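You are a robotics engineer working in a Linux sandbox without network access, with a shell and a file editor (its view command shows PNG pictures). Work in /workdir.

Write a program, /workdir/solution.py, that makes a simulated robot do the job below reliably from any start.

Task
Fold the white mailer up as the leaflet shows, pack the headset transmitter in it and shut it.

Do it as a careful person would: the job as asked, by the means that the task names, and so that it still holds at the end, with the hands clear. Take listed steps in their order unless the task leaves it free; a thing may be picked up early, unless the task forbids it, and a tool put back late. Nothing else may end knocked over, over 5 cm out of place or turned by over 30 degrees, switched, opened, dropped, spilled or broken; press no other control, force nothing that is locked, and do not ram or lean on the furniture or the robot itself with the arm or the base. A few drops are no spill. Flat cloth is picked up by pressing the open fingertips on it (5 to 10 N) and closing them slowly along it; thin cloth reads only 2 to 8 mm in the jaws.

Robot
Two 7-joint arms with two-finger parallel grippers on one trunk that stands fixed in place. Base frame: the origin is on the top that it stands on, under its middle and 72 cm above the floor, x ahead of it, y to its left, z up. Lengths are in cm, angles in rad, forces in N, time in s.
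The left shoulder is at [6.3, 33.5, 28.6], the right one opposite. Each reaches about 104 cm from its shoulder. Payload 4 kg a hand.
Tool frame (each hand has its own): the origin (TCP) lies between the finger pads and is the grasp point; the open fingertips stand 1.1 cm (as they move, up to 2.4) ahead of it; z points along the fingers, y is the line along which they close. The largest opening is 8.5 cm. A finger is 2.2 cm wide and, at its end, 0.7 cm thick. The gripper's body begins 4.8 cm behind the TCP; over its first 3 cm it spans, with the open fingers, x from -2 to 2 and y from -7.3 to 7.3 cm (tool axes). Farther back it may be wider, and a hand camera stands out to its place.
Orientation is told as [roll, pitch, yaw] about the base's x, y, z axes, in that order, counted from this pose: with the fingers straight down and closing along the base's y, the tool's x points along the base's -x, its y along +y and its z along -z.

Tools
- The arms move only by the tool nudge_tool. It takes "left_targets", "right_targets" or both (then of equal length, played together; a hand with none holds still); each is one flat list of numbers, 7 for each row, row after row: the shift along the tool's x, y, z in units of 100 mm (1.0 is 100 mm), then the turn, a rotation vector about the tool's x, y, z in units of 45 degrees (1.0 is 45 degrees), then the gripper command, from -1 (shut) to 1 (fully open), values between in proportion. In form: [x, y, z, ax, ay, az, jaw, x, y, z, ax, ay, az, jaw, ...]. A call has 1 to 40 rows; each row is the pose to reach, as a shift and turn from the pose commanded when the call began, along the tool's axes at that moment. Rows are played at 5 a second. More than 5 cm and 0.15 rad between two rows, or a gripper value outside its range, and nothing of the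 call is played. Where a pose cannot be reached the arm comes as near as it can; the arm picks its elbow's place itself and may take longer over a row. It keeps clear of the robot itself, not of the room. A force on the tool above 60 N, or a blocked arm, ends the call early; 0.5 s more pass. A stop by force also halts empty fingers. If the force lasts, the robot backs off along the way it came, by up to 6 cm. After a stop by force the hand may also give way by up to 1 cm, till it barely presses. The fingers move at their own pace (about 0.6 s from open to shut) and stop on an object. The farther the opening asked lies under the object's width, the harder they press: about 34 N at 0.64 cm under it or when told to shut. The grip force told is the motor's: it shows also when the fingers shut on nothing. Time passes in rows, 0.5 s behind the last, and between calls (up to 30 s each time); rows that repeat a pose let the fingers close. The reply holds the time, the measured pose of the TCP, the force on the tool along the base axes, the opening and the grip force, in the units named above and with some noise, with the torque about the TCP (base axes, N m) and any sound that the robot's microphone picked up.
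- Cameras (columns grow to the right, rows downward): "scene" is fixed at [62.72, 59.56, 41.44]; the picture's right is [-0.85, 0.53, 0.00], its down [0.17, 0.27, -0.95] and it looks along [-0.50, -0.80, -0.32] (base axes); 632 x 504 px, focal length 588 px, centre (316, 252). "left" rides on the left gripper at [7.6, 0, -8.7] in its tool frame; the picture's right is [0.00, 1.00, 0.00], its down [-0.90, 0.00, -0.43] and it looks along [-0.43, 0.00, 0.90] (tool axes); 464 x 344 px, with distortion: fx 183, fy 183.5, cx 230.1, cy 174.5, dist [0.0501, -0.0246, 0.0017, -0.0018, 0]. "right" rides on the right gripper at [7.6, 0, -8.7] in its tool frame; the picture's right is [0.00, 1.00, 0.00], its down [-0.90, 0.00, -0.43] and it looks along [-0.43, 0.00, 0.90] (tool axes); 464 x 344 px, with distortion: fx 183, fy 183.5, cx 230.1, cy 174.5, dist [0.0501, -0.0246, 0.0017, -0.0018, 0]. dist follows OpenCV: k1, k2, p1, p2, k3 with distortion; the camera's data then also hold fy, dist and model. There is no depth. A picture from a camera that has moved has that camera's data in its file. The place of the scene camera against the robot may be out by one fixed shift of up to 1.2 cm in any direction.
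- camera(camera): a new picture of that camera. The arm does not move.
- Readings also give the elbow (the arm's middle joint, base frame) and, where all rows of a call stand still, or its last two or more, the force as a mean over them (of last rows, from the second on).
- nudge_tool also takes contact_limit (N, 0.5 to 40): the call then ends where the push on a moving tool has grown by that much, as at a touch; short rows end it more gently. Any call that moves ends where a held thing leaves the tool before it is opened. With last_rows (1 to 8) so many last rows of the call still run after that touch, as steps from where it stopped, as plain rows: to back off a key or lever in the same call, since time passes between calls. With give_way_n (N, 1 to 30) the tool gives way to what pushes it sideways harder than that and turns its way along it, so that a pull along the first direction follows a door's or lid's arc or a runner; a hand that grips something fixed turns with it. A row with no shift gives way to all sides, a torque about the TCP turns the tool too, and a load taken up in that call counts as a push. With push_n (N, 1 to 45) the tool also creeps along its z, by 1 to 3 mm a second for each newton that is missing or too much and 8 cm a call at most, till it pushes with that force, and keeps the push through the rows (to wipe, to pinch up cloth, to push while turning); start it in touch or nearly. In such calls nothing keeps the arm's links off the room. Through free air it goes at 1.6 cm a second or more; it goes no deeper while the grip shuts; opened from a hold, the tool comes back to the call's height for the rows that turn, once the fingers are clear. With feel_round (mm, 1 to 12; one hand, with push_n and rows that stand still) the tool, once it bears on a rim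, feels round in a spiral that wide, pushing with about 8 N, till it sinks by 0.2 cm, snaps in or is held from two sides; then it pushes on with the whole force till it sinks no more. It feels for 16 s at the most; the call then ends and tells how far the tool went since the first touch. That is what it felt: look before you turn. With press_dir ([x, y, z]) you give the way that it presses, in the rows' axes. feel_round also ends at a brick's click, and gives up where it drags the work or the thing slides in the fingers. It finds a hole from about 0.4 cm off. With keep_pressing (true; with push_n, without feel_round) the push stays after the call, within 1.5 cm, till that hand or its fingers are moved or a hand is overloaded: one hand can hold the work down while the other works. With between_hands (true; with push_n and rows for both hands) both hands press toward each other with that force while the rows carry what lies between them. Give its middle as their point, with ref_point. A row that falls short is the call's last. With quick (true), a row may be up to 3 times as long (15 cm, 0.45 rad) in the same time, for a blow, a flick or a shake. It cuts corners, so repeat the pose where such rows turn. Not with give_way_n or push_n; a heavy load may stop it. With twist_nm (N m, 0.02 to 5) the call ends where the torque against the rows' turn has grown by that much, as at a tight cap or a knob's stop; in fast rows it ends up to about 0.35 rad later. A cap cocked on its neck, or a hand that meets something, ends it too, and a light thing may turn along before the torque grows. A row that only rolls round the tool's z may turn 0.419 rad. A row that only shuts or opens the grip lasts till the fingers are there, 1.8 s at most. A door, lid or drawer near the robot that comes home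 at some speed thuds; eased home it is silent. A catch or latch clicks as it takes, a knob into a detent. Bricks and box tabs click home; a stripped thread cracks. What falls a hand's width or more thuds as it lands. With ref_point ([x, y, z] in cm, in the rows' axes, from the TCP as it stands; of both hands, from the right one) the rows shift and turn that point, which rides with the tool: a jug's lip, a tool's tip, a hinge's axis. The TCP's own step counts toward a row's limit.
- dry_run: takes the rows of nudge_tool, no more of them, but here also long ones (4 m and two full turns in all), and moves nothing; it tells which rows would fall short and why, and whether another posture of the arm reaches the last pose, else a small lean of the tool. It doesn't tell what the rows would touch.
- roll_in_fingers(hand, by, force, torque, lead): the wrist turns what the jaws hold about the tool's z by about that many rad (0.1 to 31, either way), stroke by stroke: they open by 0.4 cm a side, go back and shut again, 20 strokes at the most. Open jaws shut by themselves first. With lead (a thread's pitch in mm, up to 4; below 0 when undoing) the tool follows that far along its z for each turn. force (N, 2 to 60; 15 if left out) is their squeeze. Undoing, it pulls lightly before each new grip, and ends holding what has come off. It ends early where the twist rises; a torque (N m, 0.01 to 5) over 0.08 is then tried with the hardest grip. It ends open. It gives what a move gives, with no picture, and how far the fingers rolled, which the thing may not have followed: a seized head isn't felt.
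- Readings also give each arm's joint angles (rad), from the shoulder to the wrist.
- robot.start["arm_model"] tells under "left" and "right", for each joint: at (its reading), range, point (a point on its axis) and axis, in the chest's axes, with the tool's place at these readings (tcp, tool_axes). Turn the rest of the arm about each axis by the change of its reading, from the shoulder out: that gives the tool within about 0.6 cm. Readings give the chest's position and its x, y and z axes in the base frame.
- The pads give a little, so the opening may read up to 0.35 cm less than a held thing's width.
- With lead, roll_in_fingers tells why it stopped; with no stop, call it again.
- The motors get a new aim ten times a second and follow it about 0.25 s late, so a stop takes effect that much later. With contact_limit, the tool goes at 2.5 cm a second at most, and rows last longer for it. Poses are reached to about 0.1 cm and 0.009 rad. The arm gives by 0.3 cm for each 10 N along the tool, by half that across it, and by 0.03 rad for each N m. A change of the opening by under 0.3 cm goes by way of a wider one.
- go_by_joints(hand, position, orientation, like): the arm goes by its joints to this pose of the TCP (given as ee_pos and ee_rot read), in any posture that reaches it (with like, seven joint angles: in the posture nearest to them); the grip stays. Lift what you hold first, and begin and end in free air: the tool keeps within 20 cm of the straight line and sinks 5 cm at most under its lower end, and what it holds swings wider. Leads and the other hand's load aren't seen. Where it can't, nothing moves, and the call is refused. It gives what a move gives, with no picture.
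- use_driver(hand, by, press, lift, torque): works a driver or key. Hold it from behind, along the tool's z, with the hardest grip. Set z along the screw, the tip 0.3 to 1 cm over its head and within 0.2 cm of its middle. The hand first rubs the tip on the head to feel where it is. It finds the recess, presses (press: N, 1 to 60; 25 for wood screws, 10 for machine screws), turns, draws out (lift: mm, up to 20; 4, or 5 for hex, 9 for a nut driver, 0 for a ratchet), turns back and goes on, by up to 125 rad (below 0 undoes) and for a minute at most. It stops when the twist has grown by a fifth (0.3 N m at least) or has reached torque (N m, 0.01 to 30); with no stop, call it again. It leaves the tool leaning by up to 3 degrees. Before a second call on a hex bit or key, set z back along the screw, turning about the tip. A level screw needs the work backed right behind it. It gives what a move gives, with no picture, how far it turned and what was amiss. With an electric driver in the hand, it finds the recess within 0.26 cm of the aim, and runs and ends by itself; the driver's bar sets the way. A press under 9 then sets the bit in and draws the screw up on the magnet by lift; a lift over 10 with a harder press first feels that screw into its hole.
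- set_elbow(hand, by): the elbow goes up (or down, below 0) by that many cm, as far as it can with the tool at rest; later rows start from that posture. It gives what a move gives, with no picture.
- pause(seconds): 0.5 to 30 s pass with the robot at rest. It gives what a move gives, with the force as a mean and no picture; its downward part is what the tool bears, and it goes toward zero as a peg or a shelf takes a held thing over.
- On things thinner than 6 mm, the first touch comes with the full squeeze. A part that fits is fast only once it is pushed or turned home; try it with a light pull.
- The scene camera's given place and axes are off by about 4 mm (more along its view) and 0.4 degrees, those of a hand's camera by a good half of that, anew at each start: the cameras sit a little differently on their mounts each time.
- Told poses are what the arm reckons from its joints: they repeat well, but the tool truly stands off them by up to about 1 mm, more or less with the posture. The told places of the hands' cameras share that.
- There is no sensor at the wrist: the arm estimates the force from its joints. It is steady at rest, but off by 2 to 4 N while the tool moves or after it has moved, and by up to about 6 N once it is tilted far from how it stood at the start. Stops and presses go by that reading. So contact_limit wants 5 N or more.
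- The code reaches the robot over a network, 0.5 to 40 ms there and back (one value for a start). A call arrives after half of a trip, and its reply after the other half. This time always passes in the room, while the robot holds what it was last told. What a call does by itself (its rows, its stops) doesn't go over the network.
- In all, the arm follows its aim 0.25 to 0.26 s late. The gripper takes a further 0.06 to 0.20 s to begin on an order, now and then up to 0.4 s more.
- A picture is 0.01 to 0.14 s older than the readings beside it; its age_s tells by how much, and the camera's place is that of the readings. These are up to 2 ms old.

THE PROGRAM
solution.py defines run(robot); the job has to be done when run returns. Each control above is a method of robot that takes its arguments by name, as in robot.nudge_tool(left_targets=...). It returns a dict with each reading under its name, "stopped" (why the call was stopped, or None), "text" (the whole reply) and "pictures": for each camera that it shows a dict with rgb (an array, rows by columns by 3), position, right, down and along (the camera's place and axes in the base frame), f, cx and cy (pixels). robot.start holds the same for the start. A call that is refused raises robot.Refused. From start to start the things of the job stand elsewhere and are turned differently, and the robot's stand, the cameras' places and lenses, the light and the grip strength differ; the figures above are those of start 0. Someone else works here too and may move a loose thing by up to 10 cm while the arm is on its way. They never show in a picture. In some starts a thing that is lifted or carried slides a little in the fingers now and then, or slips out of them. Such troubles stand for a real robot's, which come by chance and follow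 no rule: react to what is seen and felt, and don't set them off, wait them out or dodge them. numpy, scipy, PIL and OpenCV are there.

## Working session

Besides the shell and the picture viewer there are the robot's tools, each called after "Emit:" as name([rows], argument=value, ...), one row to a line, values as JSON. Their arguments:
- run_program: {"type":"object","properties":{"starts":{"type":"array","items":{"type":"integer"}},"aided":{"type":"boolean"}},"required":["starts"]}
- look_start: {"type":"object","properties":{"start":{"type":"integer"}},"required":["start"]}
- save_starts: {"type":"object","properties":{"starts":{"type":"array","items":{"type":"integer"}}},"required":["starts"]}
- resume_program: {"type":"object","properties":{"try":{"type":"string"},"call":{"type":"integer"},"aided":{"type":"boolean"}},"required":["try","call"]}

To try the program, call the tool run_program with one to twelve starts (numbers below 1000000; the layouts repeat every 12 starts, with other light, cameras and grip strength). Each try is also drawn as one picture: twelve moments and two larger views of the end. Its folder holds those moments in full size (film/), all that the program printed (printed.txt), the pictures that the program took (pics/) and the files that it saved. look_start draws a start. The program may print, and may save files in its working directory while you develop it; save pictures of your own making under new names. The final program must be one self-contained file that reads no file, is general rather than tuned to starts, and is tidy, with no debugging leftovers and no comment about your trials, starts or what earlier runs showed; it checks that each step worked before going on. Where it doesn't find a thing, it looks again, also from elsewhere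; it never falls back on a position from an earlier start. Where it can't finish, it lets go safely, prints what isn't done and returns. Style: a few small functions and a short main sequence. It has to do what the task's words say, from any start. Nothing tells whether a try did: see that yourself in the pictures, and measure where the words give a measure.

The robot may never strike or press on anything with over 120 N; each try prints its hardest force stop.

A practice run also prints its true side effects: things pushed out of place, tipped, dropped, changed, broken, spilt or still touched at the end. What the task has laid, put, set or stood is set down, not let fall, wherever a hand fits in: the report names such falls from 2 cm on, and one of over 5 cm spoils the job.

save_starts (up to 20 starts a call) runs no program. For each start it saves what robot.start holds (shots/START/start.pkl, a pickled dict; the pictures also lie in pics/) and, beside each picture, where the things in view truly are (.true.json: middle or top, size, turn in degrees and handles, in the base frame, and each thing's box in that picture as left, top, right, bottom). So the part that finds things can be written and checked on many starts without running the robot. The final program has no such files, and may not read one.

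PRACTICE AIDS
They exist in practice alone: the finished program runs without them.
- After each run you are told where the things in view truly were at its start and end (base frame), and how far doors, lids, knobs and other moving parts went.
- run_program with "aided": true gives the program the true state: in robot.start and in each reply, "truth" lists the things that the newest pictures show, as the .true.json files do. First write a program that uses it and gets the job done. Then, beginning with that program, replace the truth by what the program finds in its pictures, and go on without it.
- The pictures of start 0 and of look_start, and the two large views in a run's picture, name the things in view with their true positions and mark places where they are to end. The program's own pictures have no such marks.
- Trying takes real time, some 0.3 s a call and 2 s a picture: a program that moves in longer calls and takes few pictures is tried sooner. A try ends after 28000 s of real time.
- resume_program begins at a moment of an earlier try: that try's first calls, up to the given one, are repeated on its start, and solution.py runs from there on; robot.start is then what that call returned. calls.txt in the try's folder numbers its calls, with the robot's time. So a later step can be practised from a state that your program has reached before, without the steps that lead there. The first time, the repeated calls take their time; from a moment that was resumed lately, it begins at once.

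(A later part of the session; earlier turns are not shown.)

```bash
cd /workdir && sed -n 330,900p dev/main.py
```

```text
    a.camera_shift = a.camera_shift - a.pose('right')[1].T @ error
    a.box = Frame(*(views[1] - error)[:2], a.box.yaw)


# ---------------------------------------------------------------- folding the walls

def slide_to_edge(a, shape, camera, slack=1.25, yaw=0.):
    """Slide the card till its flaps overhang the table.

    It follows the pressed fingertips about half way, turns with them only while it slides, and its lid trails.
    """
    for _ in range(12):
        box = find_mailer(a, shape, camera)
        miss, spin = np.array([a.edge - 2.5 - box.x, 10.5 - box.y, 0]), yaw - box.yaw
        if abs(miss[0]) + abs(spin) / 3 < slack and abs(miss[1]) < 2 * slack:
            return box
        way = miss / max(1, np.linalg.norm(miss) / 7.5)
        if np.linalg.norm(way) < abs(spin) / 4:
            way[1] = np.copysign(min(abs(spin) / 4, 6), way[1])
        spin = np.clip(spin - way[1] * .6 * (shape is BLANK), -22, 22)
        start = np.maximum(box(0, 0, -.05) - way / 2, (15.5, -8.5, -1))
        end = box(0, 0, 0) + 2 * way + turn('z', 2 * spin) @ (start - box(0, 0, 0))
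        first, last, up = box.tool(camera - spin / 2), box.tool(camera + 1.5 * spin), np.array([0, 0, 2])
        a.move('right', resting(start + 4 * up, first, 8.5), resting(start + up, first, 8.5))
        a.move('right', resting(start, first, 8.5), step=1., still=1)
        a.move('right', *(resting(start + (end - start) * k, box.tool(camera + spin * (2 * k - .5)), 8.5)
                          for k in np.linspace(.1, 1, 10)))
        a.move('right', resting(end + up, last, 8.5), resting(end + 4 * up, last, 8.5))
        a.box = Frame(box.x + way[0], box.y + way[1], box.yaw + spin / 2)
    raise Trouble('the card would not slide to the edge')


def lay_out(a):
    slide_to_edge(a, BLANK, 0, .75, -1.)
    true_up_camera(a)


def crease_back(a):
    """Hold the back wall down and swing the base up, which leaves the back wall raised enough to get behind it."""
    box = slide_to_edge(a, FLAPS, 180)
    press(a, 'right', box(-9.2, 0, CARD), box.tool(180, -38), 8.5, .9)

    def finger(u, z):
        return tip_pose(box(u, 5, z), box.tool(0, 40), x=-1.1)

    def lift(angle):
        return finger(*10.5 * polar(angle) + behind(angle * 1.28, 3.9) - [5.25, 0])
    a.move('left', finger(14, 10), finger(12, 2), finger(11, -2), finger(9, -2))
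    a.move('left', *map(lift, (-4, *range(0, 106, 7))), step=1.2)
    a.call('pause', seconds=4)
    a.move('left', *map(lift, (90, 75, 60, 45, 32)), finger(14, 10), step=2.)
    park_left(a)
    a.move('right', resting(box(-9, 0, 3), box.tool(180, -38), 8.5), resting(box(-8, -1, 9), box.tool(180, -20), 8.5))
    press(a, 'right', box(-2.5, -2, CARD), box.tool(180, -5), 8.5, .6)
    a.shift('right', (0, 0, 5))
    box = find_mailer(a, FLAPS, 180)
    expect(shows(a.picture(), white, WINGS, box) < .5, 'the back wall still lies flat')


def overfold(a, h, poses):
    """Push a wall down till its ears bear on the side flaps, and keep it there while the crease sets."""
    a.move(h, *poses, step=1.)
    expect(a.lag(h) > .45, 'the wall was not felt')
    a.call('pause', seconds=8)


def raise_front(a):
    box = slide_to_edge(a, FLAPS, 180)
    press(a, 'right', box(-2.5, -2, CARD), box.tool(180, -5), 8.5, .9)

    def finger(u, z, lean=40):
        return tip_pose(box(u, 5.5, z), box.tool(0, lean), x=-1.1)

    def push(angle):
        return finger(*behind(angle, 3.9) + [5.25, 0], 40 - max(angle, 0) / 14)
    a.move('left', finger(14, 10), finger(13, 3), finger(11, -2), push(-32))
    overfold(a, 'left', map(push, (-15, *range(0, 131, 13), *range(135, 166, 5))))
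    a.move('left', *map(push, (135, 110, 85, 60)), finger(12, 9), step=1.5)
    park_left(a)
    a.shift('right', (0, 0, 5))


def raise_back(a):
    box = slide_to_edge(a, FLAPS, 180)
    press(a, 'left', box(-1, 16.4, CARD), box.tool(0, 20, 20), 0., 1.1)

    def push(angle, r, lean):
        out, z = behind(angle, r)
        return tip_pose(box(-5.25 - out, 4.5, z), box.tool(180, -lean), x=-1.1)
    a.move('right', push(100, 27, 0), push(65, 25, 10), push(45, 23.5, 15), push(42, 18, 20))
    a.move('right', push(52, 18, 22), push(64, 18, 26), push(74, 13, 34), push(84, 9, 40), push(88, 3.9, 40), step=1.5)
    overfold(a, 'right', (push(angle, 3.9, 58 - angle * .21) for angle in (100, 110, 120, *range(130, 166, 5))))
    a.move('right', push(135, 3.9, 28), push(110, 3.9, 35), push(80, 3.9, 40), push(72, 9, 40), step=1.5)
    a.move('right', push(68, 15, 30), push(72, 28, 10), tip_pose(box(8, -3, 27), box.tool(180)))
    a.shift('left', (0, 0, 8))
    park_left(a)


def fold_ear(a, side, end):
    """Sweep a fingertip round the ear's crease; end is 1 for the front wall's ear and -1 for the back wall's."""
    box, h = a.box, HAND[side]

    def finger(u, v, z, angle=0):
        leans = (8, 10) if end > 0 else (np.interp(angle, (60, 130), (35, 22)), np.interp(angle, (60, 130), (28, 10)))
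        return tip_pose(box(u, side * v, z), box.tool(0, leans[0], side * leans[1]))

    def push(angle):
        out, inward = np.interp(angle, (50, 100), (4.2, 3.3)) * polar(angle) + 1.15 * polar(angle - 90)
        return finger(end * (5.35 - inward), 8 + out, 1.9 if end > 0 else np.interp(angle, (60, 130), (1.7, 1.2)), angle)
    if end > 0:
        a.move(h, finger(9.5, 12, 10), finger(9.5, 12, 2))
    else:
        a.move(h, finger(0, 18, 12), finger(-3, 18, 9), finger(-9, 17, 2), finger(-9.3, 12.4, 1.7))
    a.move(h, *map(push, (*range(0, 121, 20), 135, 145, 154, 162)), step=1.2)
    expect(a.lag(h) < .6, 'an ear is stuck')
    a.call('pause', seconds=4)
    a.move(h, *map(push, (140, 110, 80, 50)), step=1.5)
    a.move(h, finger(end * 2, 13.5, 3), finger(0, 13.5, 9))


def square_wall(a, side, end):
    """Wipe a folded ear down and inward, which stands its wall up square."""
    def finger(u, z):
        return tip_pose(a.box(end * u, side * 7.85, z), a.box.tool(0, 15 - 10 * end))
    a.move(HAND[side], finger(3.3, 8), finger(3.5, 5.8))
    a.move(HAND[side], finger(3.4, 4.85), finger(2.4, 4.55), step=.4, still=1)
    a.move(HAND[side], finger(2.4, 8))


def roll_flap(a, side):
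    """Lift a side flap by its overhanging edge, roll it over the ears with the inner finger and pinch it."""
    box, h = a.box, HAND[side]

    def finger(u, v, z, lean, gap=5.2):
        return tip_pose(box(u, side * v, z), box.tool(0, lean), gap, x=1.1, y=side * gap / 2)

    def lift(angle):
        v, z = behind(angle, 4.)
        return finger(5.4, 9.5 + v, z - 2.9, 45)
    a.move(h, finger(9.5, 13.4, 5, 45), finger(8, 13.4, -3.6, 45), lift(-10))
    a.move(h, *map(lift, (0, 15, 30, 45, 60, 80)), finger(5, 10.9, 6, 42), finger(3.5, 10.4, 9.4, 30),
           finger(3.2, 8.9, 9.5, 25), finger(3, 7.45, 9, 20), finger(2.5, 5.5, 7.6, 15), step=.9)
    for v, z, lean, gap in ((4.5, 5.5, 10, 4.4), (4.45, 3.9, 8, 4.1), (5., 2.4, 6, 3.5), (5.7, 1.75, 6, 2.8),
                            (6.4, 1.8, 6, 2.1), (7.1, 1.95, 6, 1.35), (7.95, 2.1, 6, 0.), (7.95, 2.3, 6, 0.)):
        a.move(h, finger(2.2, v, z, lean, gap), step=.8, still=1)
    for _ in range(5):
        if a.gap(h) > 1.15:
            a.move(h, finger(2.2, 7.95, 2.6, 6, 0.), finger(2.2, 7.95, 2.3, 6, 0.), step=.15, still=3)
    expect(.75 < a.gap(h) < 1.2, 'the side flap did not roll right over')


def seat_tabs(a, side):
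    """Rub the inner wall down with an eased pinch till its tabs click into the slots, then press the rim flat."""
    box, h, clicks = a.box, HAND[side], a.clicks
    a.shift(h, (0, 0, -.4))
    for gap in (.85, .7, .95):
        a.shift(h, (0, 0, 0), gap=gap, still=3)
        a.shift(h, (0, 0, -1.25), step=.2)
        if a.clicks > clicks:
            break
        a.shift(h, (0, 0, 1.25), step=.4)
    a.shift(h, (0, 0, 0), gap=2.6, still=2)

    def finger(z, gap=0.):
        return resting(box(1, side * 7.75, z), box.tool(0, 6), gap)
    a.move(h, tip_pose(box(2, side * 7.95, 7), box.tool(0, 6), 2.6), finger(6.6), still=2)
    a.move(h, finger(RIM - 1.1), step=.3, still=2)
    a.move(h, finger(9))


def grip_wall(a, box, lean):
    """Take the finished right side wall between the right hand's fingers."""
    pinch(a, 'right', *(tip_pose(box(2.2, -7.95, z), box.tool(0, lean), 4.) for z in (8, 2.6)), thick=.95)


def fold_side(a, side):
    """Fold in both ears of a side and roll its flap over them; the right side (-1) comes first."""
    box, clicks = slide_to_edge(a, FLAPS if side < 0 else HALF_BOX, 0), a.clicks
    if side < 0:
        a.move('right', tip_pose(box(2, -16, 14), box.tool(0, 25, -20)))
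        press(a, 'left', box(0, 3, CARD), box.tool(0, 21, 40), 0., 1.3)
    else:
        grip_wall(a, box, 6)
    for end in (-1, 1):
        fold_ear(a, side, end)
    for end in (-1, 1) if side < 0 else ():
        square_wall(a, side, end)
    roll_flap(a, side)
    seat_tabs(a, side)
    expect(a.clicks > clicks, 'the tabs did not click home')
    a.shift('left', (2, 4, 9))
    park_left(a)
    let_go(a, 'right')


# ---------------------------------------------------------------- the lid

def place_box(a):
    """Stand the box where both hands reach its lid."""
    goal = Frame(min(a.edge - 3.5, 24), 5, 0)
    for _ in range(4):
        box = find_mailer(a, BOX)
        if box.away(goal) < 1 and abs(box.yaw) < 4:
            return box
        grip_wall(a, box, 10)
        a.move('right', *(tip_pose(goal(2.2, -7.95, z), goal.tool(0, 10)) for z in (2.7, 2.6)), step=1.5)
        let_go(a, 'right')
        a.box = goal
    raise Trouble('the box could not be moved into place')


def fold_wing(a, side):
    """One hand holds the lid by its upper edge while the other sweeps a wing round its crease."""
    box, h, other = place_box(a), HAND[side], HAND[-side]

    def lid(z):
        return tip_pose(box(-5.25, -side * (1.5 + .36 * (z - 14.3)), z), box.tool(90 * side, 0, -20 * side), 4.)

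    def finger(u, v, z=11.5):
        return tip_pose(box(u, side * v, z), box.tool(0, 30, 20 * side))

    def push(angle):
        out, inward = np.interp(angle, (50, 100), (3.4, 3.)) * polar(angle) + 1.15 * polar(angle - 90)
        return finger(inward - 5.25, 7.1 + out)
    ahead = tip_pose(box(4, -side * 9, 22), box.tool(45 * side, 0, -15 * side), 4.)
    a.move(h, finger(2, 16, 15))
    pinch(a, other, ahead, lid(22), lid(14.3), thick=CARD)
    a.shift(other, (0, 0, -.3))
    a.move(h, finger(-8.5, 14.5), finger(-8.5, 10.5))
    a.move(h, *map(push, (*range(0, 121, 20), 135, 145, 154)), step=1.2)
    expect(a.lag(h) < .6, 'a wing is stuck')
    a.call('pause', seconds=4)
    a.move(h, *map(push, (140, 110, 80, 55)), finger(2, 15, 13), step=1.5)
    let_go(a, other, 8.)
    a.move(other, ahead)
    park_left(a)


def hold_rim(a, box):
    """Press the right hand's two fingertips on the outer edge of the side wall, clear of the lid's way."""
    *way, rim = (tip_pose(box(*p), box.tool(-90, 0, -18), 6.) for p in
                 ((4, -11, 17), (0, -9.5, 11), (0, -8.8, 6.4), (0, -8.8, RIM - 1)))
    a.move('right', *way)
    a.move('right', rim, step=.5, still=1)
    expect(.4 < a.lag('right') < 1.2, 'the fingers did not come to bear on the rim')


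def crease_tuck(a):
    """Pinch the tuck flap and bend it forward, and the lid back out of the way of the packing."""
    box = place_box(a)
    hold_rim(a, box)

    def tuck(lid, angle, r=1.6, gap=0.):
        u, z = on_tuck(lid, angle, r)
        return tip_pose(box(u, 3 + .18 * (r - 1.6), z), box.tool(-90, lid + angle, 10), gap)
    ahead = tip_pose(box(4, 10, 23), box.tool(-45, 0, 10), 4.)
    pinch(a, 'left', ahead, tuck(0, 0, 6.5, 4.), tuck(0, 0, gap=4.), thick=CARD)
    a.move('left', *(tuck(-50 * k, 110 * k) for k in np.arange(1, 9) / 8), step=1.)
    expect(a.gap('left') > .15, 'the tuck flap slipped out')
    a.call('pause', seconds=3)
    a.move('left', tuck(-40, 90), tuck(-28, 63), step=1.5)
    let_go(a, 'left')
    park_left(a)
    a.shift('right', (0, 0, 8))


def close_lid(a, box):
    """Bring the lid down with the rear finger while the front one steers the tuck flap in behind the front wall."""
    def on_lid(lid, s):
        return LID_HINGE + s * polar(90 - lid) + CARD / 2 * polar(180 - lid)

    def hand(rear, lean, gap):
        return tip_pose(box(rear[0], 2, rear[1]), box.tool(-90, lean, 15), gap, x=-1.1, y=gap / 2)

    def straddle(lid, front):
        along, off = np.array([polar(90 - lid), polar(180 - lid)]) @ (front - on_lid(lid, 0))
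        rear = on_lid(lid, along - np.sqrt(5.3 ** 2 - off ** 2))
        return hand(rear, np.degrees(np.arctan2(rear[1] - front[1], front[0] - rear[0])), 5.3)

    def steer(lid, tuck, r=3.3):
        return straddle(lid, on_tuck(lid, tuck, r) + CARD / 2 * polar(180 - lid - tuck))
    a.move('left', tip_pose(box(6, 10, 24), box.tool(-45, 15, 10), 8.), hand((-3, 23), 12, 8.),
           hand((-10.8, 22), 12, 8.), hand((-10.8, 13.4), 10, 8.))
    a.move('left', *(hand(on_lid(lid, s), lean, 8.) for lid, s, lean in
                     ((-15, 8.6, 10), (0, 8.3, 10), (20, 7.5, 8), (40, 7, 0), (50, 7, -5), (57, 7, -8))), step=1.)
    a.move('left', *(hand(on_lid(57, 7), -8, gap) for gap in np.linspace(7.55, 5.3, 6)), still=1)
    a.move('left', steer(57, 62), steer(57, 76), steer(57, 90), steer(57, 108), steer(64, 108), steer(70, 106, 2.8), step=.5)
    for lid, front in ((75, (4.8, 5.9)), (82, (5.2, 5.8)), (88, (5.3, 5.7)), (95, (5.3, 5.4))):
        expect(a.lag('left') < .6, 'the lid is stuck')
        a.move('left', straddle(lid, front), step=.4)
    a.call('pause', seconds=6)
    a.shift('left', (0, 0, 1.5), step=.5)
    a.shift('left', (0, 0, 8))


def shut(a):
    box = place_box(a)
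    hold_rim(a, box)
    close_lid(a, box)
    park_left(a)
    a.shift('right', (0, 0, 10))
    a.travel('right', tip_pose(box(-3, 0, 14), box.tool(180), 8.5))
    expect(shows(a.picture(), white, FRONT, box) > .4, 'the lid did not stay down')


# ---------------------------------------------------------------- the transmitter

def clearance(a, p, R):
    """Room that the right hand has to the wall, the table, the leaflet, its own stand, the mast and its shoulder."""
    c, shoulder = p + BALLS[:, :3] @ R.T, SHOULDER['right']
    stand = np.linalg.norm(c[:, :2] - shoulder[:2], axis=1) - np.where(c[:, 2] > 20, 7, 5)
    room = np.min([c[:, 1] - a.wall, c[:, 2], c[:, 0] + 12, stand, np.linalg.norm(c[:, :2], axis=1) - 7.5], 0) - BALLS[:, 3]
    return min(room.min(), np.linalg.norm(c[-1] - shoulder) - 23.6)


def grasp_pose(thing, lean, tilt, up=0., gap=3.5):
    """Pose of the hand with its fingers on the transmitter's long sides, or that much higher."""
    R = thing.tool(0, lean, tilt)
    z = max(1.3, .35 + 1.1 * abs(R[2, 0]) + 3.1 * abs(R[2, 1]))
    return (*tip_pose(thing(-.5 * np.tan(np.radians(lean)), 0, z + up), R, 4.8)[:2], gap)


def best_grasp(a, thing):
    """The most upright grasp that leaves the hand room, as (heading, lean, tilt)."""
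    def merit(grasp):
        spin, lean, tilt = grasp
        p, R, _ = grasp_pose(Frame(thing.x, thing.y, thing.yaw + spin), lean, tilt)
        awkward = abs((spin + 90) % 180 - 90) / 30 + abs(tilt) / 12 + lean / 25
        twist = abs(posture('right', p, R)[6])
        return min(clearance(a, p, R), 2.5) - awkward - twist / 20 - 9 * (twist > 2.6)
    spins = [way + skew for way in (0, 180) for skew in (-20, -10, 0, 10, 20)]
    spin, lean, tilt = max(itertools.product(spins, range(0, 46, 5), (-12, -6, 0, 6, 12)), key=merit)
    return spin, lean, tilt


def find_transmitter(a):
    """Look over the table from one place after another."""
    for x, y, z, heading, lean in ((22, -24, 20, 0, 10), (18, -13, 24, 25, 35), (26, -8, 26, -20, 25), (26, 16, 26, 0, 20)):
        view = Frame(x, y, heading)
        a.travel('right', tip_pose(view(0, 0, z), view.tool(0, lean), 8.5))
        thing, quality = match(a.picture(), black, TRANSMITTER, Frame(a.edge - 22, y - 2, 0), (21, 22, 90))
        if quality > .62:
            return thing
    raise Trouble('the transmitter was not found')


def pick_up(a, thing):
    """Look at the transmitter from close by and grip it; gives the grasp's lean and tilt."""
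    for _ in range(3):
        spin, lean, tilt = best_grasp(a, thing)
        p, R, _ = grasp_pose(Frame(thing.x, thing.y, thing.yaw + spin), lean, tilt, 11)
        a.travel('right', (p + [1, 2, 0], R, 7.5))
        seen, quality = match(a.picture(), black, TRANSMITTER, thing, (11, 11, 90))
        expect(quality > .6, 'the transmitter is no longer there')
        twist = (seen.yaw - thing.yaw + 90) % 180 - 90
        moved, thing = seen.away(thing), Frame(seen.x, seen.y, thing.yaw + twist)
        if moved < 1.5 and abs(twist) < 6:
            break
    grasp = Frame(thing.x, thing.y, thing.yaw + spin)
    a.move('right', *(grasp_pose(grasp, lean, tilt, up, 7.5) for up in (5, 2)))
    a.move('right', grasp_pose(grasp, lean, tilt, 0, 7.5), step=.7)
    expect(a.lag('right') < .4, 'the fingers came down on something')
    a.shift('right', (0, 0, 0), gap=3.5, still=4)
    expect(4.3 < a.gap('right') < 5.9, 'the fingers missed the transmitter')
    return lean, tilt


def set_down(a, at, lean, tilt, floor, gap):
    a.move('right', grasp_pose(at, lean, tilt, floor + 1), step=1.5, carrying=True)
    a.move('right', grasp_pose(at, lean, tilt, floor - .1), step=.4, still=1, carrying=True)
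    a.shift('right', (0, 0, 0), gap=gap, still=3)
    a.shift('right', (0, 0, 5))


def packed(a, box):
    return match(a.picture(), black, TRANSMITTER, Frame(box.x, box.y, box.yaw + 90), (2.5, 3, 30))[1] > .5


def pack(a):
    """Lay the transmitter lengthwise in the box; it is first moved into the open if it cannot be gripped upright."""
    box = place_box(a)
    if packed(a, box):
        return
    lean, tilt = pick_up(a, find_transmitter(a))
    if lean > 10 or tilt:
        spot = Frame(box.x - 2, box.y - 17.5, 0)
        a.shift('right', (0, 0, 1.5), carrying=True)
        set_down(a, spot, lean, tilt, 0, 7.5)
        lean, tilt = pick_up(a, spot)
        expect(lean <= 10 and not tilt, 'the transmitter cannot be gripped upright')

    def over(u, v):
        return Frame(*box(u, v, 0)[:2], box.yaw + 90)
    a.shift('right', (0, 0, 1.5), carrying=True)
    a.move('right', *(grasp_pose(over(u, v), lean, 0, up) for u, v, up in
                      ((0, -16, 1.5), (2, -14, 6.3), (2, 0, 6.3), (.4, 0, 5))), carrying=True)
    set_down(a, over(.4, 0), lean, 0, CARD, 5.4)
    a.move('right', grasp_pose(over(3, 0), lean, 0, 9, 5.4), grasp_pose(over(4, 0), lean, 0, 15, 5.4))
    expect(packed(a, find_mailer(a, BOX)), 'the transmitter is not in the box')


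# ---------------------------------------------------------------- the job

STEPS = (('find the table', survey),
         ('lay out the blank', lay_out),
         ('crease the back wall', crease_back),
         ('raise the front wall', raise_front),
         ('raise the back wall', raise_back),
         ('fold the right side', fold_side, -1),
         ('fold the left side', fold_side, 1),
         ('fold the left wing', fold_wing, 1),
         ('fold the right wing', fold_wing, -1),
         ('crease the tuck flap', crease_tuck),
         ('pack the transmitter', pack),
         ('shut the lid', shut))


def back_off(a):
    """Set down what is carried, let go and bring both hands up out of the work."""
    for h in ('left', 'right'):
        try:
            if a.aim[h][2] == 3.5 and a.gap(h) > 4.2:
                p, R, gap = a.aim[h]
                a.call('nudge_tool', contact_limit=6, **{h + '_targets': [
                    float(v) for z in np.linspace(0, p[2] - 3, 12) for v in (*R.T @ [0, 0, -z / 10], 0, 0, 0, gap / 4.25 - 1)]})
                a.aim[h] = (*a.pose(h), gap)
            let_go(a, h)
            a.shift(h, (0, 0, max(0, 26 - a.aim[h][0][2])))
            if h == 'left':
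                park_left(a)
        except (Trouble, a.robot.Refused) as trouble:
            print(f'The {h} hand could not back off: {trouble}')


def attempt(a, what, step, *args):
    for _ in range(3):
        try:
            step(a, *args)
            return True
        except (Trouble, a.robot.Refused) as trouble:
            print(f'Could not {what}: {trouble}')
            back_off(a)
    return False


def run(robot):
    a = Bench(robot)
    for k, step in enumerate(STEPS):
        if not attempt(a, *step):
            print('Not done: ' + ', '.join(what for what, *_ in STEPS[k:]) + '.')
            return
    print('The mailer is folded, packed and shut.')
```

```bash
cd /workdir && cat dev/geo.py dev/mk2.sh dev/dbg2.py; ls dev runs | head -100
```

```text
"""hand and card geometry for clearance checks (box frame = base frame)"""
import numpy as np
exec(open('/workdir/dev/main.py').read())
from scipy.spatial import ConvexHull
class MP:
    def __init__(s,p): s.p=np.array(p,float)
    def contains_points(s,q):
        c=np.array([(b[0]-a[0])*(q[:,1]-a[1])-(b[1]-a[1])*(q[:,0]-a[0]) for a,b in zip(s.p,np.roll(s.p,-1,0))]); return (c>=0).all(0)|(c<=0).all(0)
def prism(yz,x0,x1,d=.3):
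    yz=np.array(yz,float); yz=yz[ConvexHull(yz).vertices]; P=[]
    for a,b in zip(yz,np.roll(yz,-1,0)):
        n=int(np.linalg.norm(b-a)/d)+1; P+=[a+(b-a)*k/n for k in range(n)]
    P=np.array(P); xs=np.linspace(x0,x1,int((x1-x0)/d)+2)
    g=np.array([(y,z) for y in np.arange(yz[:,0].min(),yz[:,0].max(),d*1.5) for z in np.arange(yz[:,1].min(),yz[:,1].max(),d*1.5)]); g=g[MP(yz).contains_points(g)]
    return np.array([(x,*p) for x in xs for p in P]+[(x,*p) for x in (x0,x1) for p in g])
def caps(a,b,r): return [np.array(c)+r*polar(t) for c in (a,b) for t in range(0,360,30)]
_H={}
def hand_parts(gap):
    gap=round(gap,1)
    if gap in _H: return _H[gap]
    g,t=gap/2,finger_reach(gap); J=(g+.75,t-4.45); K=(g+2.55,t-5.1)
    th=np.arctan2(3.68,4.42)-np.arctan2(J[0]-1.32,J[1]+7.75); C=np.array([3.06,-8.35])+3.17*polar(np.degrees(th)-6.8)
    F={'pad':prism([(g,t),(g+.72,t),(g+.72,t-3.75),(g,t-3.75)],-1.1,1.1),
       'follower':prism([(g+.7,t-.65),(g+1.35,t-.9)]+caps(J,K,.6),-1.15,1.15),
       'spring':prism(caps((1.32,-7.75),J,.65),-1.95,1.95),
       'coupler':prism(caps(K,C,.62),-1.35,1.35),'driver':prism(caps((3.06,-8.35),C,.7),-1.35,1.35)}
    H={}
    for n,p in F.items(): H[n+'+']=p; H[n+'-']=p*[1,-1,1]
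    H['base']=np.r_[prism([(-3.75,-6.5),(3.75,-6.5),(3.75,-9),(-3.75,-9)],-3,3,.5),np.array([(*(3.9*polar(a)),z) for a in range(0,360,8) for z in np.arange(-30,-9,.6)])]
    H['rear']=prism([(-2,-8.4),(2,-8.4),(2,-12),(-2,-12)],-5.4,-3,.4); H['camera']=prism([(-2.2,-8.3),(2.2,-8.3),(2.2,-12),(-2.2,-12)],4,9.6,.4)
    _H[gap]=H; return H
def hand_points(pose): p,R,g=pose; return {n:p+q@R.T for n,q in hand_parts(g).items()}
def hinge(T,point,axis,deg):
    R=Rot.from_rotvec(np.radians(deg)*np.array(axis,float)).as_matrix(); p=np.array([*point,.15]); return T[0]@R, T[0]@(p-R@p)+T[1]
def card(FW=90,BW=90,lid=0,TF=0,FE=(-25,-25),BE=(-20,-20),OW=(0,0),WT=(0,0),IW=(0,0),LW=(0,0)):
    """panels: name -> (R, t, polygon); pairs are (side -1, side +1)"""
    I=(np.eye(3),np.zeros(3)); r=lambda a,b,c,d:[(a,c),(b,c),(b,d),(a,d)]
    f=hinge(I,(5.25,0),(0,-1,0),FW); b=hinge(I,(-5.25,0),(0,1,0),BW); l=hinge(b,(-10.3,0),(0,1,0),lid); t=hinge(l,(-20.3,0),(0,1,0),TF)
    P={'base':(*I,r(-5.25,5.25,-8.27,8.27)),'FW':(*f,r(5.25,10.2,-8,8)),'BW':(*b,r(-10.3,-5.25,-8,8)),'lid':(*l,r(-20.3,-10.3,-7.2,7.2)),'TF':(*t,r(-25.05,-20.3,-6.7,6.7))}
    for k,s in enumerate((-1,1)):
        m=lambda q:[(u,s*v) for u,v in q]; H=lambda T,v,a:hinge(T,(0,s*v),(s,0,0),a); n='-+'[k]
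        ear=[(5.5,8),(10.05,8),(10.05,10.3),(8.55,12.8),(5.5,12.8)]
        P['FE'+n]=(*H(f,8,FE[k]),m(ear)); P['BE'+n]=(*H(b,8,BE[k]),m([(-u,v) for u,v in ear]))
        o=H(I,8.27,OW[k]); w=H(o,13.35,WT[k]); i=H(w,14,IW[k])
        P['OW'+n]=(*o,m(r(-5.3,5.3,8.27,13.35))); P['WT'+n]=(*w,m(r(-5.3,5.3,13.35,14))); P['IW'+n]=(*i,m([(-4.9,14),(4.9,14),(4.65,18.85),(3.7,19.2),(-3.7,19.2),(-4.65,18.85)]))
        P['LW'+n]=(*H(l,7.1,LW[k]),m([(-10.8,7.1),(-11.5,9.1),(-12.8,10.1),(-15,11.35),(-17.3,11.35),(-19.6,9.3),(-20.1,7.1)]))
    return P
def dist(points,panel):
    R,t,poly=panel; q=(points-t)@R; poly=np.array(poly,float); xy=q[:,:2]; d=np.full(len(q),9e9)
    for a,b in zip(poly,np.roll(poly,-1,0)):
        k=np.clip((xy-a)@(b-a)/((b-a)@(b-a)),0,1); d=np.minimum(d,np.linalg.norm(xy-a-k[:,None]*(b-a),axis=1))
    d[MP(poly).contains_points(xy)]=0; h=np.abs(q[:,2]-.15)-.15
    return np.where(d>0,np.hypot(d,np.maximum(h,0)),h).min()
def clear(pose,P,skip=(),n=2):
    H=hand_points(pose); out=[]
    for pn,panel in P.items():
        if pn in skip: continue
        out.append(min((dist(q,panel),hn,pn) for hn,q in H.items() if (hn[:-1],pn) not in skip))
    return sorted(out)[:n]
def fmt(c): return '  '.join('%.2f %s/%s'%x for x in c)
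def dense(poses,step=.7):
    a=Bench.__new__(Bench); a.aim={'h':poses[0]}; return [poses[0]]+a.path('h',poses[1:],step)
def hands(p1,p2):
    from scipy.spatial import cKDTree
    A,B=hand_points(p1),hand_points(p2); T={n:cKDTree(q) for n,q in B.items()}
    return min((T[m].query(q)[0].min(),n,m) for n,q in A.items() for m in B)
def draw(poses,P,out='/tmp/a.png',lim=((-14,16),(-22,22),(-5,24))):
    ims=[]; S=13
    for i,j in ((0,2),(1,2),(0,1)):
        im=np.full((int((lim[j][1]-lim[j][0])*S),int((lim[i][1]-lim[i][0])*S),3),255,np.uint8); px=lambda q:np.int32(np.c_[q[:,i]-lim[i][0],lim[j][1]-q[:,j]]*S)
        for k,pose in enumerate(poses):
            for n,q in hand_points(pose).items(): cv2.polylines(im,[cv2.convexHull(px(q))],True,((200,80,0),(0,140,0),(0,0,220),(160,0,160))[k%4],1,cv2.LINE_AA)
        for R,t,poly in P.values(): cv2.polylines(im,[px(np.c_[np.array(poly),np.full(len(poly),.15)]@R.T+t)],True,(0,0,0),2,cv2.LINE_AA)
        ims.append(im)
    h=max(len(i) for i in ims); cv2.imwrite(out,np.hstack([cv2.copyMakeBorder(i,0,h-len(i),0,2,cv2.BORDER_CONSTANT) for i in ims]))
box=Frame(0,0,0)
#!/bin/bash
# usage: mk2.sh STOP [RESUME_RUN MARK] ; env SNAP="f1 f2" VERBOSE=1
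cd /workdir
{ cat dev/main.py dev/dbg2.py; echo "STOP = $1"; if [ -n "$2" ]; then echo "RESUME = ('$2', $3)"; else echo "RESUME = None"; fi; echo "SNAP = '$SNAP'.split()"; echo "VERBOSE = ${VERBOSE:-0}"; } > solution.py
python3 -c "import ast;ast.parse(open('solution.py').read())"


# ---------------- development only ----------------
import pickle, os, sys, time
np.set_printoptions(precision=2, suppress=True, linewidth=200)
_PREV = {}; _N = [0]
def log(*a):
    with open('log.txt', 'a') as f: print(*a, file=f)
_print = print
def print(*a, **k):
    _print(*a, **k)
    if not k: log('PRINT', *a)
def things(a): return {t['name'].replace('white mailer', '').strip(): t for t in a.now.get('truth') or []}
def ang(a, n): return things(a).get(n, {}).get('now', np.nan)
def changes(a):
    out = []
    for n, t in things(a).items():
        if 'now' in t: out.append('%s=%.0f' % (''.join(w[0] for w in n.split()).upper() if ' ' in n else n, t['now']))
        elif n == '': out.append('M=%s/%.0f/%s' % (str(t['centre']).replace(' ', ''), t['yaw'], t['tilt']))
        elif 'trans' in n: out.append('T=%s/%.0f/%s' % (str(t['centre']).replace(' ', ''), t['yaw'], t['tilt']))
    new = []
    for o in sorted(out):
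        o = o.replace('=-0', '=0'); k = o.split('=')[0]
        if _PREV.get(k, k + '=0') != o: new.append(o)
        _PREV[k] = o
    return ' '.join(new)
def where():
    f, names = sys._getframe(2), []
    while f:
        if f.f_code.co_name not in ('move', 'shift', 'call', '_move', 'attempt', '_attempt', 'run', '_match', '<genexpr>') and f.f_code.co_filename == where.__code__.co_filename: names.append('%s:%d' % (f.f_code.co_name, f.f_lineno))
        f = f.f_back
    return names[0] if names else ''
_call0 = Bench.call
def _call(self, name, **args):
    _N[0] += 1
    try: r = _call0(self, name, **args)
    except self.robot.Refused as e:
        log('   ! refused', name, str(e)[:250]); raise
    if r.get('stopped'): log('   ! stop', str(r['stopped'])[:110])
    for l in r['text'].split('\n'):
        if 'out of reach' in l or 'heard' in l: log('   !', l[:220])
    if name in ('pause', 'go_by_joints'): log('[%d]' % _N[0], name, '|', changes(self))
    return r
Bench.call = _call
_move0 = Bench.move
def _move(self, h, *p, **k):
    w = where()
    try: _move0(self, h, *p, **k)
    finally:
        if SNAP and w.split(':')[0] in SNAP: self.picture('scene')
        q = self.now[h + '_joint angles']; c = changes(self); lag = self.pose(h)[0] - self.aim[h][0]
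        if c or np.abs(lag).max() > .25 or q[3] > 2.48 or VERBOSE:
            log('[%d]' % _N[0], w, h[0], 'lag%s F%.0f g%.2f q4=%.2f' % (lag, np.linalg.norm(self.now[h + '_contact_force']), self.gap(h), q[3]), '|', c)
Bench.move = _move
PIV = {'': (0, 0), 'front wall': (5.25, 0), 'back wall': (-5.25, 0), 'left outer wall': (0, -8.3), 'right outer wall': (0, 8.3)}
def true_frame(a):
    T = things(a); A = []; B = []
    for n, p in PIV.items():
        if n in T: A.append(p); B.append(T[n].get('pivot', T[n]['centre'])[:2])
    yaws = []
    for n, t in T.items():
        if n in ('front wall', 'back wall', 'lid'):
            ax = np.array(t['axis']) * (1 if n != 'front wall' else -1); yaws.append(np.degrees(np.arctan2(-ax[0], ax[1])))
        if n in ('left outer wall', 'right outer wall'):
            ax = np.array(t['axis']) * (1 if n[0] == 'r' else -1); yaws.append(np.degrees(np.arctan2(ax[1], ax[0])))
    if '' in T: yaws.append((T['']['yaw'] + 90) % 360 - 180)
    if not A or not yaws: return None
    yaw = float(np.mean(yaws)); c = np.mean(np.array(B) - np.array(A) @ turn('z', yaw)[:2, :2].T, 0)
    return Frame(c[0], c[1], yaw)
_A = []
_match0 = match
def match(picture, tone, shape, guess, spans):
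    f, q = _match0(picture, tone, shape, guess, spans)
    name = [k for k, v in globals().items() if v is shape][0]; a = _A[0]; t = None
    if name == 'TRANSMITTER':
        t = things(a).get('headset transmitter'); t = t and Frame(*t['centre'][:2], t['yaw'])
    elif 'TABLE' not in name: t = true_frame(a)
    log('[%d]' % _N[0], 'see', name, '%.2f %.2f %.1f q=%.2f' % (f.x, f.y, f.yaw, q), 'err %.2f %.2f %.1f' % (f.x - t.x, f.y - t.y, (f.yaw - t.yaw + 90) % 180 - 90) if t else '', '|', changes(a))
    return f, q
_shows0 = shows
def shows(picture, tone, shape, at):
    q = _shows0(picture, tone, shape, at); log('   shows', [k for k, v in globals().items() if v is shape][0], '%.2f' % q); return q
def mark(a, k):
    d = {n: v for n, v in a.__dict__.items() if n not in ('robot', 'now')}
    d['box'] = a.box and (a.box.x, a.box.y, a.box.yaw)
    pickle.dump((_N[0], d, {n: v for n, v in a.now.items() if n != 'pictures'}), open('mark%d.pkl' % k, 'wb'))
    log('=== mark', k, STEPS[k][0] if k < len(STEPS) else 'end', 'call', _N[0], 't', a.now['time'], 'shift', a.camera_shift, time.strftime('%H:%M:%S'))
def run(robot):
    first = 0
    if RESUME:
        a = Bench.__new__(Bench); first = RESUME[1]
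        _N[0], d, now = pickle.load(open('/workdir/runs/%s/mark%d.pkl' % RESUME, 'rb'))
        a.__dict__.update(d, robot=robot, now={**now, **robot.start}); a.box = Frame(*a.box)
    else: a = Bench(robot)
    _A[:] = [a]
    for k in range(first, STOP):
        mark(a, k)
        if not attempt(a, *STEPS[k]):
            print('GAVE UP'); break
        a.picture('scene'); log('   done |', changes(a))
    else: mark(a, STOP)
dev:
bak
base.py
cam.py
dbg.py
dbg2.py
e1.py
e2.py
e3.py
e4.py
e5.py
e6.py
e7.py
e8.py
e9.py
fake.py
geo.py
kin.py
last.sh
lib.py
main.py
mk.sh
mk2.sh
mont.py
p1.py
p2.py
p3.py
post.py
vis.py
vset.py
vsum.py
vtest.py
x1.py
x2.py
x3.py
x4.py

runs:
002_start0
003_start0
004_start0
005_start0
006_start1
007_start0
008_start0
009_start0
010_start0
011_start0
012_start0
013_start0
014_start0
015_start0
016_start0
017_start0
018_start0
019_start0
020_start0
021_start0
022_start0
023_start0
024_start0
025_start0
026_start0
027_start2
027_start6
027_start7
028_start1
028_start11
028_start7
029_start1
029_start11
029_start4
029_start7
030_start12
030_start14
030_start15
030_start18
030_start19
030_start21
```

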